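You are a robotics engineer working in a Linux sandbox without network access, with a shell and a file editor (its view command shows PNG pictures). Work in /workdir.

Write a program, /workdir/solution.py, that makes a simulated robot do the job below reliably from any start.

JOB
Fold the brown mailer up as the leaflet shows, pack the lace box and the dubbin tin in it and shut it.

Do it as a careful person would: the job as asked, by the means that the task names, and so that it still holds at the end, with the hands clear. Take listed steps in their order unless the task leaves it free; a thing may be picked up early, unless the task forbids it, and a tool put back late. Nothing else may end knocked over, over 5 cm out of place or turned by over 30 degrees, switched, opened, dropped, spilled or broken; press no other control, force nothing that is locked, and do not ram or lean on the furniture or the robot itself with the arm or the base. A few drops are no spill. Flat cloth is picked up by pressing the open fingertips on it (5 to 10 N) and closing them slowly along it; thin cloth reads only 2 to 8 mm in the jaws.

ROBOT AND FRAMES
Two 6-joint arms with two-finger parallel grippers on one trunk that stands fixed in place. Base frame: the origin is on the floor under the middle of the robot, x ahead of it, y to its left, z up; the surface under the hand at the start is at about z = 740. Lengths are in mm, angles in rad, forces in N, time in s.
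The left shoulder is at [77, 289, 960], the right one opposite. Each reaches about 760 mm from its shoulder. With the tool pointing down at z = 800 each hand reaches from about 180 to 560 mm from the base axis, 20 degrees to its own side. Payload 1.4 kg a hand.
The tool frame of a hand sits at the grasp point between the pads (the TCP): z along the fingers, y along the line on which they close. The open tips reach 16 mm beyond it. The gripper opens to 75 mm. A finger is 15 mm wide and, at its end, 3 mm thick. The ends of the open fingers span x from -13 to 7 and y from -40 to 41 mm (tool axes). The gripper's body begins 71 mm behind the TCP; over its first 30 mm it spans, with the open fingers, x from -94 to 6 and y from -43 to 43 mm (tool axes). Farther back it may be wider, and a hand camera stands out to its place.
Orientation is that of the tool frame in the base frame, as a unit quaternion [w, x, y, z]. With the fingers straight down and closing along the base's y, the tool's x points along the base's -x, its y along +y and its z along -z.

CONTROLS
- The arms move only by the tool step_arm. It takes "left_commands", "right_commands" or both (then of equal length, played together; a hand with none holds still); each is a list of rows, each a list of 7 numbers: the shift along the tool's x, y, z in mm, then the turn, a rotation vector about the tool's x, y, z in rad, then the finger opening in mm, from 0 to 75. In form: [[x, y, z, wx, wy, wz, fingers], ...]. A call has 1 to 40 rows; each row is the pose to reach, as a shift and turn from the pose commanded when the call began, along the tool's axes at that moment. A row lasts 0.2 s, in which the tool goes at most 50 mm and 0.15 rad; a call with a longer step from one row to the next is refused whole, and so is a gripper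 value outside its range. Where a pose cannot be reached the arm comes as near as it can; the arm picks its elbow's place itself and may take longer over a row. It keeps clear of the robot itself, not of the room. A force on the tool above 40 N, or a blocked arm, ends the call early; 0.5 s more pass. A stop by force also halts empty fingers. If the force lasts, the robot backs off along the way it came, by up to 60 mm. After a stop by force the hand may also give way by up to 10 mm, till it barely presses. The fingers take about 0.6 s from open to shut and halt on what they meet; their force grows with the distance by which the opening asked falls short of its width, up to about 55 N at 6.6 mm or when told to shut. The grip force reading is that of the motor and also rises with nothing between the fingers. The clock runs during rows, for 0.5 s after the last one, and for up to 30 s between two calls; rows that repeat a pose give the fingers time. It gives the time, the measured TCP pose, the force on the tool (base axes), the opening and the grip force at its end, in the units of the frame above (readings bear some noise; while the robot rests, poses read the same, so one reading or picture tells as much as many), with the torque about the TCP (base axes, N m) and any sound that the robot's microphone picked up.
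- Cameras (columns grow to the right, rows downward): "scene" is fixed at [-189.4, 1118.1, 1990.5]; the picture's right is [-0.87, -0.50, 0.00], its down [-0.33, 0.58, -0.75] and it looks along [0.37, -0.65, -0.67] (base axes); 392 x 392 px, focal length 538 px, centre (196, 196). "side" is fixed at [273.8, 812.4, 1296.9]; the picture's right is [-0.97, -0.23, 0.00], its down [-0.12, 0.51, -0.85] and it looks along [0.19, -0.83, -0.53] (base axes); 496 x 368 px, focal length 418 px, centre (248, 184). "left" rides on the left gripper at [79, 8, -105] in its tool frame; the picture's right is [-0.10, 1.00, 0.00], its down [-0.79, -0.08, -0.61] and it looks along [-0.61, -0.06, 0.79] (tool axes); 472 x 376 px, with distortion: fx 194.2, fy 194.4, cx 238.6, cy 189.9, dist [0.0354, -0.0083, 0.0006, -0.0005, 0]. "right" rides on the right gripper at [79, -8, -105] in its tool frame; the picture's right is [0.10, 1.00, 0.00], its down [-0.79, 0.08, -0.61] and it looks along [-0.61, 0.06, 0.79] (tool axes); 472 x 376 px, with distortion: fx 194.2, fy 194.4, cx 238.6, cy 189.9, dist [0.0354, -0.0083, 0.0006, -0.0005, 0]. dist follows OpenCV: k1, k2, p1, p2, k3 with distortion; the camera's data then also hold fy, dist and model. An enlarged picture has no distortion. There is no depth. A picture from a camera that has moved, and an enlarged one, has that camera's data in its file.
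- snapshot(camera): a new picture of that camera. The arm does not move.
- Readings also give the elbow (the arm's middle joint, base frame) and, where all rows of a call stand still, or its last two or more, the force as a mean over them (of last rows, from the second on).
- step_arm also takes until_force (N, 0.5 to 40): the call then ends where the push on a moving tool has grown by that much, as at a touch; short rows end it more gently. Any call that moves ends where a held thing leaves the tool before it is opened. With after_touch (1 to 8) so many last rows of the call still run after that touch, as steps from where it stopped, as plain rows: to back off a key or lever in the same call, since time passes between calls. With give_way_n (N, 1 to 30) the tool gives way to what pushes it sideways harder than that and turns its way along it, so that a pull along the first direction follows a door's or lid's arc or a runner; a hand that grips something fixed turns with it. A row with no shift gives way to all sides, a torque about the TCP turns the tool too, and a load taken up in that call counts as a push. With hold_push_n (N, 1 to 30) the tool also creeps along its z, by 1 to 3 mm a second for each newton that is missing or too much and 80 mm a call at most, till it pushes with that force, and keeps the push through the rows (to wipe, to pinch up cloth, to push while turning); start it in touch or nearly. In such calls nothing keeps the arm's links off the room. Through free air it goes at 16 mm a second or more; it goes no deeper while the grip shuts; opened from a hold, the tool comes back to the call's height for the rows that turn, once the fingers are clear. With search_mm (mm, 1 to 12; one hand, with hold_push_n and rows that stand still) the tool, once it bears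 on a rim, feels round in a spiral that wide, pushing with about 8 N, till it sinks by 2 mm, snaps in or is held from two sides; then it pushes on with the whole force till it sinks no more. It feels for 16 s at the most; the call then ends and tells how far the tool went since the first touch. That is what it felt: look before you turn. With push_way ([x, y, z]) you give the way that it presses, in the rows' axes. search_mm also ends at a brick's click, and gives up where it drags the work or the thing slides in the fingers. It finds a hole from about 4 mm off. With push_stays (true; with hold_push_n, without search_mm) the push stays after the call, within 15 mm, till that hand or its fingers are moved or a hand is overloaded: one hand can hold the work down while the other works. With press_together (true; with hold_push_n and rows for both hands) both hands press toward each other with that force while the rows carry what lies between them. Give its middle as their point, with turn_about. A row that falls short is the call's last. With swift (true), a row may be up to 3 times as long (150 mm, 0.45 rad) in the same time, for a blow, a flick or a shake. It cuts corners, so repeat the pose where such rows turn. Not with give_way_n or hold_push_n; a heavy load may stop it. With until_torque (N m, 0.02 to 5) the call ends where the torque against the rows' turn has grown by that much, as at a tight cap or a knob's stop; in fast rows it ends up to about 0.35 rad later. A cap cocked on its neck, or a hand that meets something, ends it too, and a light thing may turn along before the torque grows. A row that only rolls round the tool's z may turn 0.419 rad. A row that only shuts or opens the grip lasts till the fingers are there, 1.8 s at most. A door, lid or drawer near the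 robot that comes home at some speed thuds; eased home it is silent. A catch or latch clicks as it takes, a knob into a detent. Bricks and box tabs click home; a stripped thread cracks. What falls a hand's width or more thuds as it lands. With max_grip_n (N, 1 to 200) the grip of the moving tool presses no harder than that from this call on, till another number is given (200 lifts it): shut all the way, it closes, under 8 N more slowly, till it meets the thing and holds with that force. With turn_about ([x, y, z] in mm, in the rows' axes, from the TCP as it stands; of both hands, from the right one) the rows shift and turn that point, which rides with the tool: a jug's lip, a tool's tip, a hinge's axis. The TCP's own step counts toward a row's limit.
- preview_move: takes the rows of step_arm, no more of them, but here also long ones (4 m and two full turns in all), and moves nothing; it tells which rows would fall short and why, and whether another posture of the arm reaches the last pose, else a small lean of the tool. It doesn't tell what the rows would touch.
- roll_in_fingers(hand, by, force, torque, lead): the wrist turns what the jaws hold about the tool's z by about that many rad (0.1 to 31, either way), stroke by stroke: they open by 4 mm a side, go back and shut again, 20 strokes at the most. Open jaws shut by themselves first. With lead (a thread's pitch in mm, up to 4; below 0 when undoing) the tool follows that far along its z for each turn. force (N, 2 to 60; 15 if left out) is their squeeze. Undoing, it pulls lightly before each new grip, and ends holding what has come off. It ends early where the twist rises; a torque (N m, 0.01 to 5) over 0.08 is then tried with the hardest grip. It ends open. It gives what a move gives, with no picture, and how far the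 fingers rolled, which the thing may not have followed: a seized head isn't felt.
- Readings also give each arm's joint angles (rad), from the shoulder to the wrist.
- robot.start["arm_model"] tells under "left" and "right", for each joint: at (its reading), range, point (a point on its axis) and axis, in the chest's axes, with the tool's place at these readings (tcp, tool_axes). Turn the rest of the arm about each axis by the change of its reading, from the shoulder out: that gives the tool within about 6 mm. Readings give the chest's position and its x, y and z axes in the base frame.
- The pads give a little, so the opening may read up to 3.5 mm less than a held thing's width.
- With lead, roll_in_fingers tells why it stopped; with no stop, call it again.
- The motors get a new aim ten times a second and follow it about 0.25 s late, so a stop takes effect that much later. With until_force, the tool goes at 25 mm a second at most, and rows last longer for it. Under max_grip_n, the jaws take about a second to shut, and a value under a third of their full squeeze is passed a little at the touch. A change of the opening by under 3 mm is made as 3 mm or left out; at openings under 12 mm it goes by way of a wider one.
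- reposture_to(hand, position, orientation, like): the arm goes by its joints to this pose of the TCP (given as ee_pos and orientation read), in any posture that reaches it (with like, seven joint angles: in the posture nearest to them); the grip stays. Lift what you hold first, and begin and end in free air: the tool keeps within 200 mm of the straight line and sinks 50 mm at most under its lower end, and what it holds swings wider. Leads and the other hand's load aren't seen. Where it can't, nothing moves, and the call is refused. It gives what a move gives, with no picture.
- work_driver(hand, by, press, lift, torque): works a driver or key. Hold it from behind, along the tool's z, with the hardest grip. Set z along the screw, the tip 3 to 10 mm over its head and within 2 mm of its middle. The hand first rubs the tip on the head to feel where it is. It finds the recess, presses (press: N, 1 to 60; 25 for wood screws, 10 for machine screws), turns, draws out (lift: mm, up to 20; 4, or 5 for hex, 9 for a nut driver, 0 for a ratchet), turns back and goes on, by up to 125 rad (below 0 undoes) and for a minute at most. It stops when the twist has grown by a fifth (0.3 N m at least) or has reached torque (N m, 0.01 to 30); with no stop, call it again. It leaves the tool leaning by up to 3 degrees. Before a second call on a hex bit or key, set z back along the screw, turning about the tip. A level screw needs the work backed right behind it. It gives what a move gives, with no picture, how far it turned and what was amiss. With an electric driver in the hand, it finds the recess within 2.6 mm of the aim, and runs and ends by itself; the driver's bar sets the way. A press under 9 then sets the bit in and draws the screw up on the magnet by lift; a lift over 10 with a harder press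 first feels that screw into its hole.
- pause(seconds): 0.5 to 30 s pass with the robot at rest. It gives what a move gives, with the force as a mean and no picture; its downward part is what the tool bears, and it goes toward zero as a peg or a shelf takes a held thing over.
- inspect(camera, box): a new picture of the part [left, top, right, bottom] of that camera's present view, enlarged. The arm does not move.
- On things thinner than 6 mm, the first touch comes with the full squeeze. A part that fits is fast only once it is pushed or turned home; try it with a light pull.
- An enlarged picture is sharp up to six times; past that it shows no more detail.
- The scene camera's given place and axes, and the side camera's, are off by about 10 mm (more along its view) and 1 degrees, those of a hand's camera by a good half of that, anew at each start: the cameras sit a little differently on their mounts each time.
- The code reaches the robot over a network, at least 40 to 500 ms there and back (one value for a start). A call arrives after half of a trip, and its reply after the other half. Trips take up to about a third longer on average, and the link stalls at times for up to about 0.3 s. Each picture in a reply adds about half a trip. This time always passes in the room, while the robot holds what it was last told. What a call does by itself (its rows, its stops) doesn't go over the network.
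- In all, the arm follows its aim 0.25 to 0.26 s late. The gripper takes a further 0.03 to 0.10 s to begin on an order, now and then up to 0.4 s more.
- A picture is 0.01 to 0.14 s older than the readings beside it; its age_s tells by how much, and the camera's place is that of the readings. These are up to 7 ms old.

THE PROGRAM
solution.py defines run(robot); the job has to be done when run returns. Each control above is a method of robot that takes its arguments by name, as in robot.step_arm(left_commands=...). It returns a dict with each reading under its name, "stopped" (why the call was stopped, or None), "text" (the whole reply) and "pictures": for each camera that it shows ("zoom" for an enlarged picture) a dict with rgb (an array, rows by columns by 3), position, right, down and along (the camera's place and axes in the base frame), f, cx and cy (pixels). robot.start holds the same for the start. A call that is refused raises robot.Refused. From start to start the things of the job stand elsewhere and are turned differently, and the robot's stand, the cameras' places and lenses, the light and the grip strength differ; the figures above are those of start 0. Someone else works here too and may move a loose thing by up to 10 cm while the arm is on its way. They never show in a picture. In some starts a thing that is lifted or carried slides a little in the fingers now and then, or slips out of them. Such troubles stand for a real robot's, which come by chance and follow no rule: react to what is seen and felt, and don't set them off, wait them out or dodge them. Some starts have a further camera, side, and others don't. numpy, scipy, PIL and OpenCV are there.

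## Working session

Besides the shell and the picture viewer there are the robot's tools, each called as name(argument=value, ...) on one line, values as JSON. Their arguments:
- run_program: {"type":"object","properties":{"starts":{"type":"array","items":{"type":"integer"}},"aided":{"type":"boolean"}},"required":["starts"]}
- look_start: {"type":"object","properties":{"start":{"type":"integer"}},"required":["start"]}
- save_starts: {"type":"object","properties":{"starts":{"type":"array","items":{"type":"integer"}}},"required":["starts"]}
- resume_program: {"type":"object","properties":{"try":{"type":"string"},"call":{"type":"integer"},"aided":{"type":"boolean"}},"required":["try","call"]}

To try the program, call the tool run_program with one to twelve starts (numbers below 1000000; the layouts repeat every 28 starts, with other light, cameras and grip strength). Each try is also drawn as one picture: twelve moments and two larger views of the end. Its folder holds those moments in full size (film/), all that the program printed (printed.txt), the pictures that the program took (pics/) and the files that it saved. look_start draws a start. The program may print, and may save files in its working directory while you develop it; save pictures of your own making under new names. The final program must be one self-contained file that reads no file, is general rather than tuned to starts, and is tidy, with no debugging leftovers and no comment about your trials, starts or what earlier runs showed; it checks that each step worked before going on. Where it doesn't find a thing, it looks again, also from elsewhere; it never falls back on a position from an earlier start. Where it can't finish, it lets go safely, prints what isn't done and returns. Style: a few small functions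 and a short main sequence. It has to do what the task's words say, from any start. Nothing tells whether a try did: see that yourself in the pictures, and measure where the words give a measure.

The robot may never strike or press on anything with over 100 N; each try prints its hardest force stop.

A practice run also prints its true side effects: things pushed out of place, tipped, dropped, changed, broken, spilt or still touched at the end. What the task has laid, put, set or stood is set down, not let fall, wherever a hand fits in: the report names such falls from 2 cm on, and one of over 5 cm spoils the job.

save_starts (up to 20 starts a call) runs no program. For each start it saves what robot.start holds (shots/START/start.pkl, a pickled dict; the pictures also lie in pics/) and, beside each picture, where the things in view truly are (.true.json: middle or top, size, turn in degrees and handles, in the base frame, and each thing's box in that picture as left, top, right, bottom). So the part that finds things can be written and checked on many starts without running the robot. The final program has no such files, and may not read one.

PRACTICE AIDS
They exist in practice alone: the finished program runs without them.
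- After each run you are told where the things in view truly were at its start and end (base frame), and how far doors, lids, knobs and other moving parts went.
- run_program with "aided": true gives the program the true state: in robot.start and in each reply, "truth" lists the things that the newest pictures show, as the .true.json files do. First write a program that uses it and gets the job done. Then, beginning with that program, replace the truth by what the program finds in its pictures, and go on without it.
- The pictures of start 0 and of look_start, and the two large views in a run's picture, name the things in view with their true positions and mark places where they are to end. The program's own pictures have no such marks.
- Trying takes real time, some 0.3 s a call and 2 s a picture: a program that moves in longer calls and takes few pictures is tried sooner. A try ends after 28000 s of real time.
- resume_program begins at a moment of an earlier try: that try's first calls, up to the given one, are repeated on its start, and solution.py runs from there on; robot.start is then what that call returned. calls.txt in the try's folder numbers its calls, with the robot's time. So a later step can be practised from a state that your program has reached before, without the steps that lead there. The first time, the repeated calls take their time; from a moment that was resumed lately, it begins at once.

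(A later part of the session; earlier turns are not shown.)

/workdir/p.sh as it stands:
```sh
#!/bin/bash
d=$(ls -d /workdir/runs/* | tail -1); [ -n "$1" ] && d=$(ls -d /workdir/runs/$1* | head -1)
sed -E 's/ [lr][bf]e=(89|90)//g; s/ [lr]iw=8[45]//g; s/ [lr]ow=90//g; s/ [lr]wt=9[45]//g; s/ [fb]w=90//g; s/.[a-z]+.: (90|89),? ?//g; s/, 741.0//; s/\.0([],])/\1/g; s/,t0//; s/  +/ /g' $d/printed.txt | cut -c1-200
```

View /workdir/v/a.png

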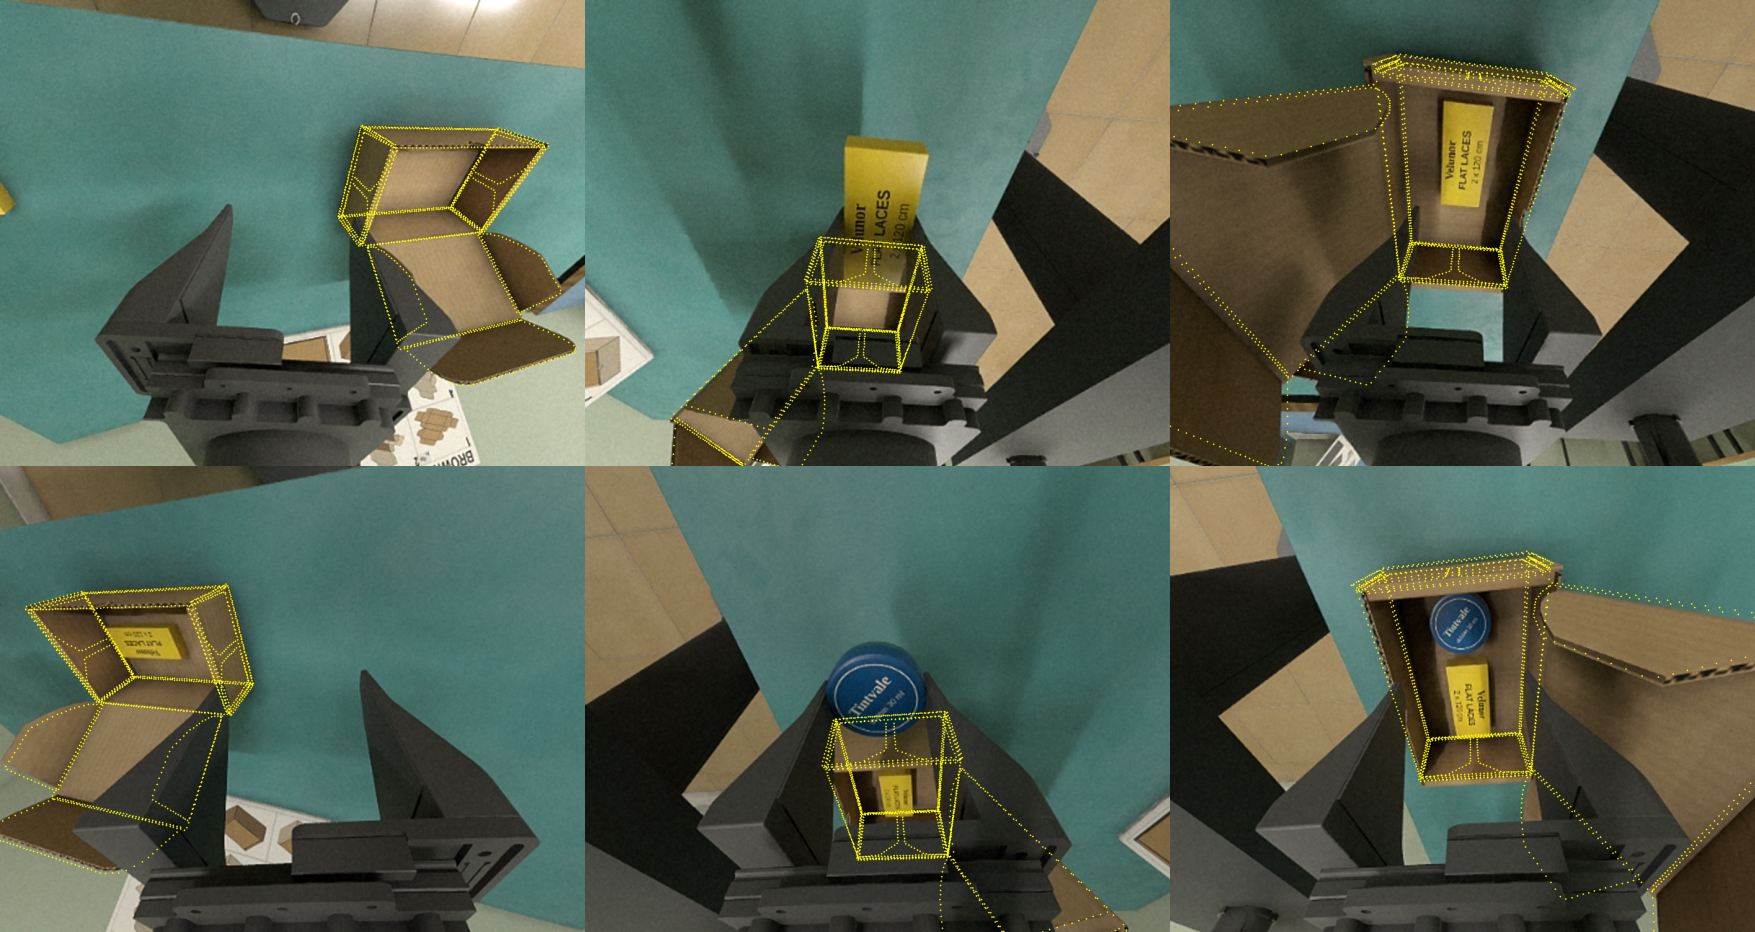

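```bash
cd /workdir; ls runs/051_start0; for f in x9 x9b x10b x8 x7 x6; do echo "== $f"; cat src/$f.py | cut -c1-220; done | head -90; ./p.sh 049 | grep -E "seen|held|pinch" | cut -c1-150
```

```text
calls.txt
film
film.png
log.pkl
pics
printed.txt
solution.py
== x9
def main(robot, G):
    b, M = resume(robot, G, '031', 90); b.angles = {'front': 18, 'tuck': 25}
    h, a = L, (53,)
    for seg in (((222, 3), (218, 8), (210, 15), (200, 25), (190, 35)), ((186, 43), (184, 52)), ((110, 48), (50, 36)), ((50, 45), (50, 60)), ((50, 75), (50, 90), (50, 105)), ((50, 120), (50, 135), (50, 148)), ((50, 158),)
        path = []
        for r, d in seg:
            p, n = polar((59, -1.5), r, d, 4 if d > 30 else 0); path.append(b.spot(h, p, a, n * 260 / r))
        b.move({h: path}, step=8, rest=1); rep(b, f'{r},{d}', h); peek(b, b.M, rad=230, at=(0, 60, 60))
    b.move({R: [b.spot(R, (35, 0, 3), (55,)), b.spot(R, (50, 0, 25), (55,)), b.spot(R, (75, 0, 70), (55,))]}, step=10); rep(b, 'up', R); peek(b, b.M, rad=230, at=(0, 60, 60))
    for seg in ((140, 125), (110, 100), (92,)):
        path = []
        for d in seg:
            p, n = polar((0, 21), 100, d); path.append(b.spot(R, (-p[0] + 4, 0, p[2]), (55,), (n[0] * 3, 0, -n[2] * 3)))
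        b.move({R: path}, step=10, rest=2); rep(b, f'lid {d}', R); rep(b, ' L', L, 0, False); peek(b, b.M, rad=230, at=(0, 60, 60))
    b.move({R: b.spot(R, (130, 0, 150), (45,))})
    path = [b.spot(h, polar((59, -1.5), 50, d, 6)[0], a) for d in (150, 130, 110, 90, 70)] + [b.spot(h, (170, 0, 40), a)]
    b.move({h: path}, step=10, rest=3); rep(b, 'off', L); peek(b, b.M, rad=230, at=(0, 60, 60))
== x9b
def main(robot, G):
    b, M = resume(robot, G, '032', 121); h, a = L, (53,)
    def lid(d):
        p, n = polar((0, 21), 100, d); return b.spot(R, (-p[0] + 4, 0, p[2]), (55,), (n[0] * 3, 0, -n[2] * 3))
    for t in (0, 3, 15):
        b.move({R: lid(92)}, step=10, rest=2)
        if t: robot.pause(seconds=t)
        rep(b, f'bent {t}', R)
        b.move({R: b.spot(R, (130, 0, 100), (50,))}, step=30, rest=2); rep(b, 'free', R)
    robot.pause(seconds=15); rep(b, 'free', R)
== x10b
def main(robot, G):
    b, M = resume(robot, G, '034', 96); pk = lambda: peek(b, b.M, rad=200, at=(0, 100, 60))
    h, a = L, (53,)
    for p in ((180, 0, 145), (230, 0, 95), (220, 0, 30), (195, 0, 19), (170, 0, 8), (156, 0, 7), (143, 0, 6)):
        b.move({h: [b.spot(h, p, a)]}, step=20); rep(b, str(p), L); rep(b, ' R', R, 0, False); pk()
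        if b.reply['stopped']: print(b.reply['text'])
== x8
def main(robot, G):
    b, M = quick(robot, G); seen(b, (L, R))
    for turn, rad, N, lean, st in ((50, 100, 9, 40, 6), (-50, 100, 4, 40, 6), (50, 100, 9, 50, 6), (-50, 100, 9, 40, 2), (40, 140, 6, 45, 4), (-40, 100, 18, 45, 6)):
        start = b.M; steps = np.linspace(0, 1, int(abs(turn) / st) + 3); paths = {}; ups = {}; ends = {}
        for h, s in SIDE.items():
            line = np.array([start[:3, 3] + rz(turn * (t - .5)) @ [0, rad * s, 0] for t in steps])
            pull = np.gradient(line, axis=0); pull *= .55 * N / (norm(pull, axis=1)[:, None] + 1e-3)
            def at(p, up=0, force=(0, 0, 0)):
                swing = s * np.clip((p[0] - 380) * .3, -45, 30)
                return b.arms[h].pressing(on_table([*p[:2], swing - 90]) @ hand(h, (0, 0, up), lean), np.array(force))
            paths[h] = [at(line[0], up) for up in (40, 20, 6)] + [at(line[0], 0, (0, 0, -n)) for n in (1, N / 2, N)] + [at(p, 0, f - [0, 0, N]) for p, f in zip(line, pull)]
            ups[h] = [at(line[-1], 0, (pull[-1] - [0, 0, N]) * k) for k in (.6, .2)] + [at(line[-1], up) for up in (15, 40, 65, 90, 115)]; ends[h] = line[-1]
        b.travel({h: p[0] for h, p in paths.items()}, {h: 0 for h in SIDE}); b.move(paths, step=45, rest=1)
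        print(turn, rad, N, lean, st, *[f'{b.at(h)[:3,3]-ends[h]} F{b.force(h)}' for h in SIDE])
        b.move(ups, step=45); b.measure((L, R)); print('    turned', round(wrap(heading(b.M) - heading(start))), b.M[:2, 3] - start[:2, 3])
== x7
def main(robot, G):
    b, M = resume(robot, G, '030', 24); print(b.M[:2,3], heading(b.M)); seen(b, (L, R))
    b.travel({R: b.spot(R, (200, -30, 130), (15,))})
    b.hold(L, (30, -20), (40,), 28, brace=6); rep(b, 'hold', L, 0, False)
    raise_flap(b, R, 59, 121.7, -30, 50, lambda t: rep(b, t, R, 37.5, t != 'down'))
    b.rise({L: 80}); seen(b, (L, R), {'front': 15})
    b.travel({L: b.spot(L, (300, -30, 130), (15,))})
    b.hold(R, (-140, 0), (40,), 28, 70, 6); rep(b, 'hold', R, 0, False)
    raise_flap(b, L, 236.4, 293.5, 0, 60, lambda t: rep(b, t, L, 37.5, t != 'down'))
    b.rise({R: 80}); seen(b, (L, R), {'front': 5, 'tuck': 15})
    assert robot.truth['tuck flap']['now'] > 8
    b.hold(R, (35, 0), (55,), height=70)
    h, a = L, (52,)
    b.travel({h: b.spot(h, (305, 0, 40), a)}, {h: 0})
    b.move({h: [b.spot(h, (300, 0, 3), a), b.spot(h, (282, 0, 3), a)]}, step=8); rep(b, 'in', h)
    for seg in (((222, 3), (218, 8), (210, 15)), ((200, 25), (188, 35)), ((170, 48), (140, 60)), ((100, 72), (70, 85), (54, 98)), ((52, 110), (52, 120), (52, 130)), ((52, 140), (52, 148))):
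        path = []
        for r, d in seg:
            p, n = polar((59, -1.5), r, d, 4 if d > 30 else 0); path.append(b.spot(h, p, a, n * 260 / r))
        b.move({h: path}, step=8, rest=1); rep(b, f'{r},{d}', h); peek(b, b.M, rad=230, at=(0, 60, 60))
== x6
def main(robot, G):
    rig, M = resume(robot, G, '021', 51); h, o = 'left', 'right'; x = 55; a = (15, 33, 90); c = (0, 0, 0)
    def H(h, p, a, F=(0, 0, 0), c=(0, 0, 0)): return rig.arms[h].pressing(M @ hand(h, p, *a) @ pose(-np.array(c)), M[:3, :3] @ (np.array(F) * [-SIDE[h], 1, 1]), c)
    def P(): return apply(inv(M) @ rig.at(h), c)
    def rep(tag):
        rig.look(h); print(tag, P(), M[:3, :3].T @ rig.force(h), angles(rig)[28:])
    def at(d, F):
        X = folded('front', {'front': d}); return H(h, apply(X, (x, -59 - 47, -5.5)), a, X[:3, 2] * F)
    for top, wait, n in ((140, 0, 1), (140, 0, 4), (140, 8, 1), (140, 30, 1), (155, 0, 1), (155, 20, 1), (170, 0, 1)):
        for k in range(n):
            rig.move({h: [at(d, 6) for d in np.arange(70, top + 1, 5)]}, step=8, rest=1)
            if k == n - 1: rep(f'top{top} {wait} {n}')
            if wait: robot.pause(seconds=wait); rep('held')
            rig.move({h: [at(d, 0) for d in np.arange(top, 69, -5)]}, step=10)
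        rep('   back')
held #132 [25.6 -8.2 4.8] F [ 0.2 0. -20.5] g0 M[369, -40],0 bw=86 fw=25 l=-31 lbe=-28 rbe=-28
 seen #149 [361.4 -33.1] 0.8 s=2.1 {'f': 95, 't': 8, 'l': -37} 0.4s | true M[369, -39],0 bw=85 fw=95 l=-31 lbe=-28 lfe=-40 rbe=-28 rfe=-40 tf=10
pinched #153 [-60.5 -35. 36.8] F [ 0.2 -1. 0.2] g2 M[369, -40, 742],0,t1 bw=85 fw=89 l=-31 lbe=-28 lfe=-40 rbe=-28 rfe=-40
 seen #159 [383.4 -9.3] -89.4 s=0.8 {'f': 100, 't': 8, 'b': 84, 'l': -34} 0.7s | true M[385, -17],-91 lbe=-28 lfe=-40 rbe=-28 rfe=-40
 seen #219 [382. -4.8] -88.6 s=2.9 {'f': 86, 't': 8, 'b': 86, 'l': -34, 'lfe': 88, 'lbe': 88, 'rfe': 88, 'rbe': 88, 'ri': 18} 0.2s | true M[386, -13],
STOP 260 stopped in row 4 (right hand): the held thing left the tool; the commanded pose is now the measured one
```

```bash
cd /workdir; for r in 049 051 052 053; do sed -n '/^def main/,$p' runs/${r}_start0/solution.py; done
```

```text
def main(robot, G):
    b, M = resume(robot, G, '048', 87)
    fold_back(b); note(b, 'back done', R)
    fold_front(b); note(b, 'front done', R)
    b.angles.update(front=92, back=90, lid=-33); seen(b, (L, R), {'back': 6, 'lid': 10, 'front': 6})
    turn_round(b, (385, 0))
    park(b, x=200); seen(b, (L, R), {'back': 6, 'lid': 6, 'front': 6})
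    pin_floor(b, R, 3); note(b, 'pinned', R)
    fold_ears(b, L); unpin_floor(b, R); b.travel({R: b.spot(R, (200, -8, 150), PIN)})
    pin_floor(b, L, 6); note(b, 'pinned', L)
    fold_ears(b, R); b.angles.update({f'{h} {e} ear': 88 for h in SIDE for e in ('front', 'back')}, front=86, back=86)
    assert all(robot.truth[f'{h} {e} ear']['now'] > 70 for h in SIDE for e in ('front', 'back'))
    raise_flap(b, R, 'right inner', 165, 229, -16)
    square_walls(b, R)
    raise_side(b, R)
    roll_side(b, R); note(b, 'done', R); peek(b, b.M, rad=160); peek(b, b.M, rad=160, cam='scene')
def main(robot, G):
    b, M = resume(robot, G, '050', 265); h = R
    for n in (6, 12, 18, 24):
        b.move({h: b.spot(h, (95, -10, 19), (0, 20), (0, 0, -n))}, step=2, rest=2)
        note(b, f'down {n}', h)
    print(b.reply['text'][:1500])
    b.move({h: b.spot(h, (95, -10, 19), (0, 20))}, step=3)
    b.move({}, {h: 30}, rest=3, max_grip_n=200)
    note(b, 'opened', h)
    b.rise({h: 70}); t = (50, 12)
    b.move({h: b.spot(h, (76, 0, 80), t)}, {h: 0})
    for n in (0, 5, 10, 15, 20, 25):
        b.move({h: b.spot(h, (76, 0, 61), t, (n * .25, 0, -n))}, step=3, rest=2)
        note(b, f'press {n}', h)
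    b.move({h: b.spot(h, (76, 0, 90), t)}, step=8); note(b, 'off', h)
def main(robot, G):
    b, M = resume(robot, G, '051', 291)
    b.angles.update({'front': 90, 'back': 88, 'lid': -27, 'right outer': 90, 'right top': 90, 'right inner': 90, **{f'{h} {e} ear': 86 for h in SIDE for e in ('front', 'back')}})
    b.move({R: b.spot(R, (200, -10, 130), (30, 12))})
    unpin_floor(b, L); park(b, x=200); seen(b, (L, R), {'lid': 6})
    pin_floor(b, R, 0, 6); note(b, 'pinned', R)
    raise_flap(b, L, 'left inner', 165, 229, -16)
    roll_side(b, L)
    press_home(b, L)
    PEEK[0] = 190
    crease_wing(b, L)
    unpin_floor(b, R); note(b, 'free', R)
def main(robot, G):
    b, M = resume(robot, G, '052', 347); h = L
    b.move({h: b.spot(h, (95, -10, 20), (0, 20), (0, 0, -22))}, step=3, rest=1); note(b, 'down', h)
    for n in (35, 25, 18, 12):
        b.move({h: b.spot(h, (95, -10, 20), (0, 20), (0, 0, -22))}, rest=3, max_grip_n=n); note(b, f'grip {n}', h); print(b.reply[h + '_grip_force'], b.reply[h + '_finger_gap'])
    p = b.where(h)
    b.move({h: b.spot(h, p, (0, 20))}, step=5)
    b.move({}, {h: 30}, rest=3, max_grip_n=200); note(b, 'opened', h)
    b.rise({h: 70})
    press_home(b, L)
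```

```bash
cd /workdir && ls src && wc -l src/*.py && cat b.sh && cat src/a_geom.py src/b_arm.py
```

```text
a_geom.py
b_arm.py
c_vis.py
d_card.py
dev.py
e_see.py
f_bench.py
g_fold.py
h_lid.py
i_pack.py
x1.py
x10.py
x10b.py
x11.py
x12.py
x13.py
x14.py
x15.py
x2.py
x3.py
x4.py
x5.py
x6.py
x7.py
x8.py
x9.py
x9b.py
   66 src/a_geom.py
  180 src/b_arm.py
  166 src/c_vis.py
   37 src/d_card.py
   94 src/dev.py
  153 src/e_see.py
  235 src/f_bench.py
  183 src/g_fold.py
   90 src/h_lid.py
  127 src/i_pack.py
   25 src/x1.py
   31 src/x10.py
    6 src/x10b.py
   22 src/x11.py
   10 src/x12.py
    3 src/x13.py
    8 src/x14.py
    5 src/x15.py
   19 src/x2.py
   20 src/x3.py
   32 src/x4.py
   16 src/x5.py
   15 src/x6.py
   20 src/x7.py
   15 src/x8.py
   17 src/x9.py
   10 src/x9b.py
 1605 total
#!/bin/bash
cd /workdir; cat src/[a-w]_*.py src/dev.py $(for a in "$@"; do echo src/$a.py; done) > solution.py; python3 -m py_compile solution.py
import cv2
import numpy as np
from scipy.ndimage import map_coordinates
from scipy.optimize import least_squares
from scipy.spatial.transform import Rotation

inv, norm = np.linalg.inv, np.linalg.norm


class Failed(Exception):
    """A step that could not be completed."""


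# ---------------------------------------------------------------- poses

def pose(p=(0, 0, 0), R=np.eye(3)):
    T = np.eye(4)
    T[:3, :3], T[:3, 3] = R, p
    return T


def rot(v):
    return cv2.Rodrigues(np.array(v, float))[0]


def rotvec(R):
    return Rotation.from_matrix(R).as_rotvec()


def rx(deg):
    return rot([np.radians(deg), 0, 0])


def ry(deg):
    return rot([0, np.radians(deg), 0])


def rz(deg):
    return rot([0, 0, np.radians(deg)])


def apply(T, P):
    return np.asarray(P, float) @ T[:3, :3].T + T[:3, 3]


def twist(x):
    """A small displacement: three shifts in mm and three turns in degrees."""
    return pose(x[:3], rot(np.radians(x[3:6])))


def untwist(T):
    return np.r_[T[:3, 3], np.degrees(rotvec(T[:3, :3]))]


def between(A, B, t):
    return pose(A[:3, 3] + t * (B[:3, 3] - A[:3, 3]), A[:3, :3] @ rot(t * rotvec(A[:3, :3].T @ B[:3, :3])))


def heading(T):
    return np.degrees(np.arctan2(T[1, 0], T[0, 0]))


def wrap(deg):
    return (deg + 180) % 360 - 180


# ---------------------------------------------------------------- arms

SIDE = {'left': 1, 'right': -1}
OTHER = {'left': 'right', 'right': 'left'}
Q_LOW = np.array([-2.58, -1.535, .035, -1.535, .035, -2.059])
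Q_HIGH = np.array([3.02, 2.059, 3.054, 1.535, 3.106, 2.059])
MASSES = [(1, (0, 0, 132), 1.47), (2, (-54, 0, 121), .98), (3, (-54, 0, 58), .47), (4, (0, 0, 5), .4), (5, (0, 0, 60), .75)]
SOFTNESS = np.array([.0038, .004, .0035, .056, .05, .05])
FLEX = np.radians([.05, .05, .05, .4, .4, .4])
DOWN = np.diag([-1., 1, -1])
TIP = pose((0, 0, 16))


def joint_axes(s):
    return np.array([(0, 0, -s), (0, 1, 0), (0, 1, 0), (0, 1, 0), (-s, 0, 0), (0, 0, -s)], float)


def links(s, q):
    """The frames of the six links and of the TCP; s is 1 for the left arm and -1 for the right."""
    places = [(60, 300 * s, 960), (20, 0, 0), (0, 0, 264), (-60, 0, 245), (0, 0, 74), (0, 0, 0)]
    T, out = np.eye(4), []
    for p, axis, angle in zip(places, joint_axes(s), q - [0, 0, 0, 0, np.pi / 2, 0]):
        T = T @ pose(p, rot(axis * angle))
        out.append(T)
    return out + [T @ pose((44, 0, 166.6))]


def solve_joints(s, T):
    """The joint angles for a TCP pose, and their margin in rad (negative where it is out of reach)."""
    R = T[:3, :3]
    w = T[:3, 3] - R @ [44, 0, 166.6] - [60, 300 * s, 960]
    azimuth = np.arctan2(w[1], w[0])
    Z = rot([0, 0, -azimuth])
    w, z = Z @ w, Z @ R[:, 2]
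    pitch, yaw = np.arctan2(z[0], z[2]) % (2 * np.pi), np.arcsin(np.clip(z[1], -1, 1))
    r, u, fore = w[0] - 74 * np.sin(pitch) - 20, w[2] - 74 * np.cos(pitch), np.hypot(60, 245)
    c = (r * r + u * u - 264 ** 2 - fore ** 2) / (2 * 264 * fore)
    bend = np.arccos(np.clip(c, -1, 1))
    shoulder = np.arctan2(r, u) - np.arctan2(fore * np.sin(bend), 264 + fore * np.cos(bend))
    elbow = bend + np.arctan2(60, 245)
    M = (rot([0, pitch, 0]) @ rot([-yaw, 0, 0])).T @ Z @ R
    q = np.array([-s * azimuth, shoulder, elbow, pitch - shoulder - elbow, np.pi / 2 + s * yaw, -s * np.arctan2(M[1, 0], M[0, 0])])
    return q, min((q - Q_LOW).min(), (Q_HIGH - q).min(), bend - .3 if c < 1 else .7 - c)


def gravity_torque(s, q):
    L = links(s, q)
    weights = np.array([[*apply(L[k], p), 1] for k, p, _ in MASSES]) * np.array([[m] for *_, m in MASSES])
    beyond = np.cumsum(weights[::-1], 0)[::-1]
    torque = np.zeros(6)
    for j in range(1, 5):
        x, y, _ = beyond[j - 1, :3] - beyond[j - 1, 3] * L[j][:3, 3]
        torque[j] = L[j][:3, :3] @ joint_axes(s)[j] @ [-y, x, 0] * 9.81e-3
    return torque


class Arm:
    """One arm with its errors: joint zeros (6), camera mount (6), foot (3) and sag (2)."""
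    SPREAD = np.array([2.] * 6 + [4, 6, 7, 1.5, 1.5, 2.] + [3, 6, 1.5] + [.02, .2])

    def __init__(self, name, start):
        self.name, self.s, self.errors = name, SIDE[name], np.zeros(17)
        self.given_mount = inv(self.read(start)) @ camera_pose(start['pictures'][name])
        self.command, self.gap = self.read(start), start[name + '_finger_gap']

    def read(self, reply):
        w, x, y, z = reply[self.name + '_orientation']
        return pose(reply[self.name + '_ee_pos'], Rotation.from_quat([x, y, z, w]).as_matrix())

    def joints(self, reply):
        return np.delete(np.array(reply[self.name + '_joint angles'], float), 2)

    def bend(self, q, e):
        give = np.repeat([.05 + e[15], .5 + e[16]], 3)
        return np.radians(e[:6] + give * gravity_torque(self.s, q))

    def true(self, q, e=None):
        """Where the fingertips really are at these joint readings."""
        e = self.errors if e is None else e
        return pose(e[12:15]) @ links(self.s, q + self.bend(q, e))[-1] @ TIP

    def mount(self, e=None):
        """The camera in the fingertip frame."""
        return inv(TIP) @ self.given_mount @ twist((self.errors if e is None else e)[6:12])

    def solve(self, T):
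        """The joint readings that put the fingertips at T, and their margin."""
        q, margin = solve_joints(self.s, pose(-self.errors[12:15]) @ T @ inv(TIP))
        q = q - self.bend(q, self.errors)
        return q, min(margin, (q - Q_LOW).min(), (Q_HIGH - q).min())

    def aim(self, T):
        q, margin = self.solve(T)
        if margin < 0:
            raise Failed(f'the {self.name} hand cannot reach {np.round(T[:3, 3])} {np.round(q, 2)}')
        return links(self.s, q)[-1]

    def torques(self, q, force, point=(0, 0, 0)):
        L = links(self.s, q)
        tip = apply(L[-1] @ TIP, point)
        return np.array([L[j][:3, :3] @ axis @ np.cross(tip - L[j][:3, 3], force) for j, axis in enumerate(joint_axes(self.s))]) / 1000

    def pressing(self, T, force, point=(0, 0, 0)):
        """The pose to ask for so that the soft arm, with its fingertips at T, presses with this force at a point of them."""
        q = self.solve(T)[0]
        return self.true(q + SOFTNESS * self.torques(q, force, point))

    def target(self):
        return self.true(solve_joints(self.s, self.command)[0])

    def swing(self, A, B):
        """A path from A to B that is straight in the joints."""
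        a, b = self.solve(A)[0], self.solve(B)[0]
        return [self.true(a + (b - a) * t) for t in np.linspace(0, 1, int(abs(a - b).max() / .1) + 2)[1:-1]] + [B]


def spaced(A, path, step, turn):
    out = []
    for B in path:
        n = int(max(norm(B[:3, 3] - A[:3, 3]) / step, norm(rotvec(A[:3, :3].T @ B[:3, :3])) / turn) - 1e-6) + 1
        out += [between(A, B, (k + 1) / n) for k in range(n)]
        A = B
    return out


class Rig:
    """Both arms, moved by the true poses of their fingertips."""

    def __init__(self, robot):
        self.robot, self.reply, self.clicks = robot, robot.start, 0
        self.arms = {h: Arm(h, robot.start) for h in SIDE}
        self.gains = {camera: balance(picture) for camera, picture in robot.start['pictures'].items()}

    def at(self, h):
        arm, q = self.arms[h], self.arms[h].joints(self.reply)
        return arm.true(q + FLEX * arm.torques(q, self.force(h)))

    def force(self, h):
        return np.array(self.reply[h + '_contact_force'])

    def move(self, paths, gaps=None, step=30, turn=.12, rest=0, **options):
        """Plays paths (hand: pose or list of poses) together; returns why the robot stopped, if it did."""
        rows = {}
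        for h in {**paths, **(gaps or {})}:
            arm, path = self.arms[h], paths.get(h)
            arm.gap = (gaps or {}).get(h, arm.gap)
            path = [] if path is None else spaced(arm.target(), path if isinstance(path, list) else [path], step, turn)
            rows[h] = [arm.aim(T) for T in path] or [arm.command]
        n = max(map(len, rows.values())) + rest
        for k in range(0, n, 40):
            if self.play({h: (r + r[-1:] * n)[k:min(n, k + 40)] for h, r in rows.items()}, options):
                return self.reply['stopped']

    def play(self, rows, options):
        commands = {}
        for h, path in rows.items():
            steps = [inv(self.arms[h].command) @ T for T in path]
            commands[h + '_commands'] = [np.r_[T[:3, 3], rotvec(T[:3, :3]), self.arms[h].gap].tolist() for T in steps]
        self.reply = self.robot.step_arm(**commands, **options)
        self.clicks += str(self.reply.get('heard')).count('click')
        for h, arm in self.arms.items():
            arm.command = arm.read(self.reply) if self.reply['stopped'] else rows.get(h, [arm.command])[-1]
        return self.reply['stopped']

    def look(self, camera):
        """A new picture; that of a hand's camera carries the arm's joint readings."""
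        picture = dict(self.robot.snapshot(camera=camera)['pictures'][camera])
        picture['rgb'] = (picture['rgb'] * self.gains[camera]).astype(np.float32)
        if camera in SIDE:
            picture.update(hand=camera, joints=self.arms[camera].joints(self.reply))
        return picture

    def eye(self, picture, e=None):
        """Where the camera of this picture really was."""
        if 'hand' not in picture:
            return camera_pose(picture)
        arm = self.arms[picture['hand']]
        return arm.true(picture['joints'], e) @ arm.mount(e)
```

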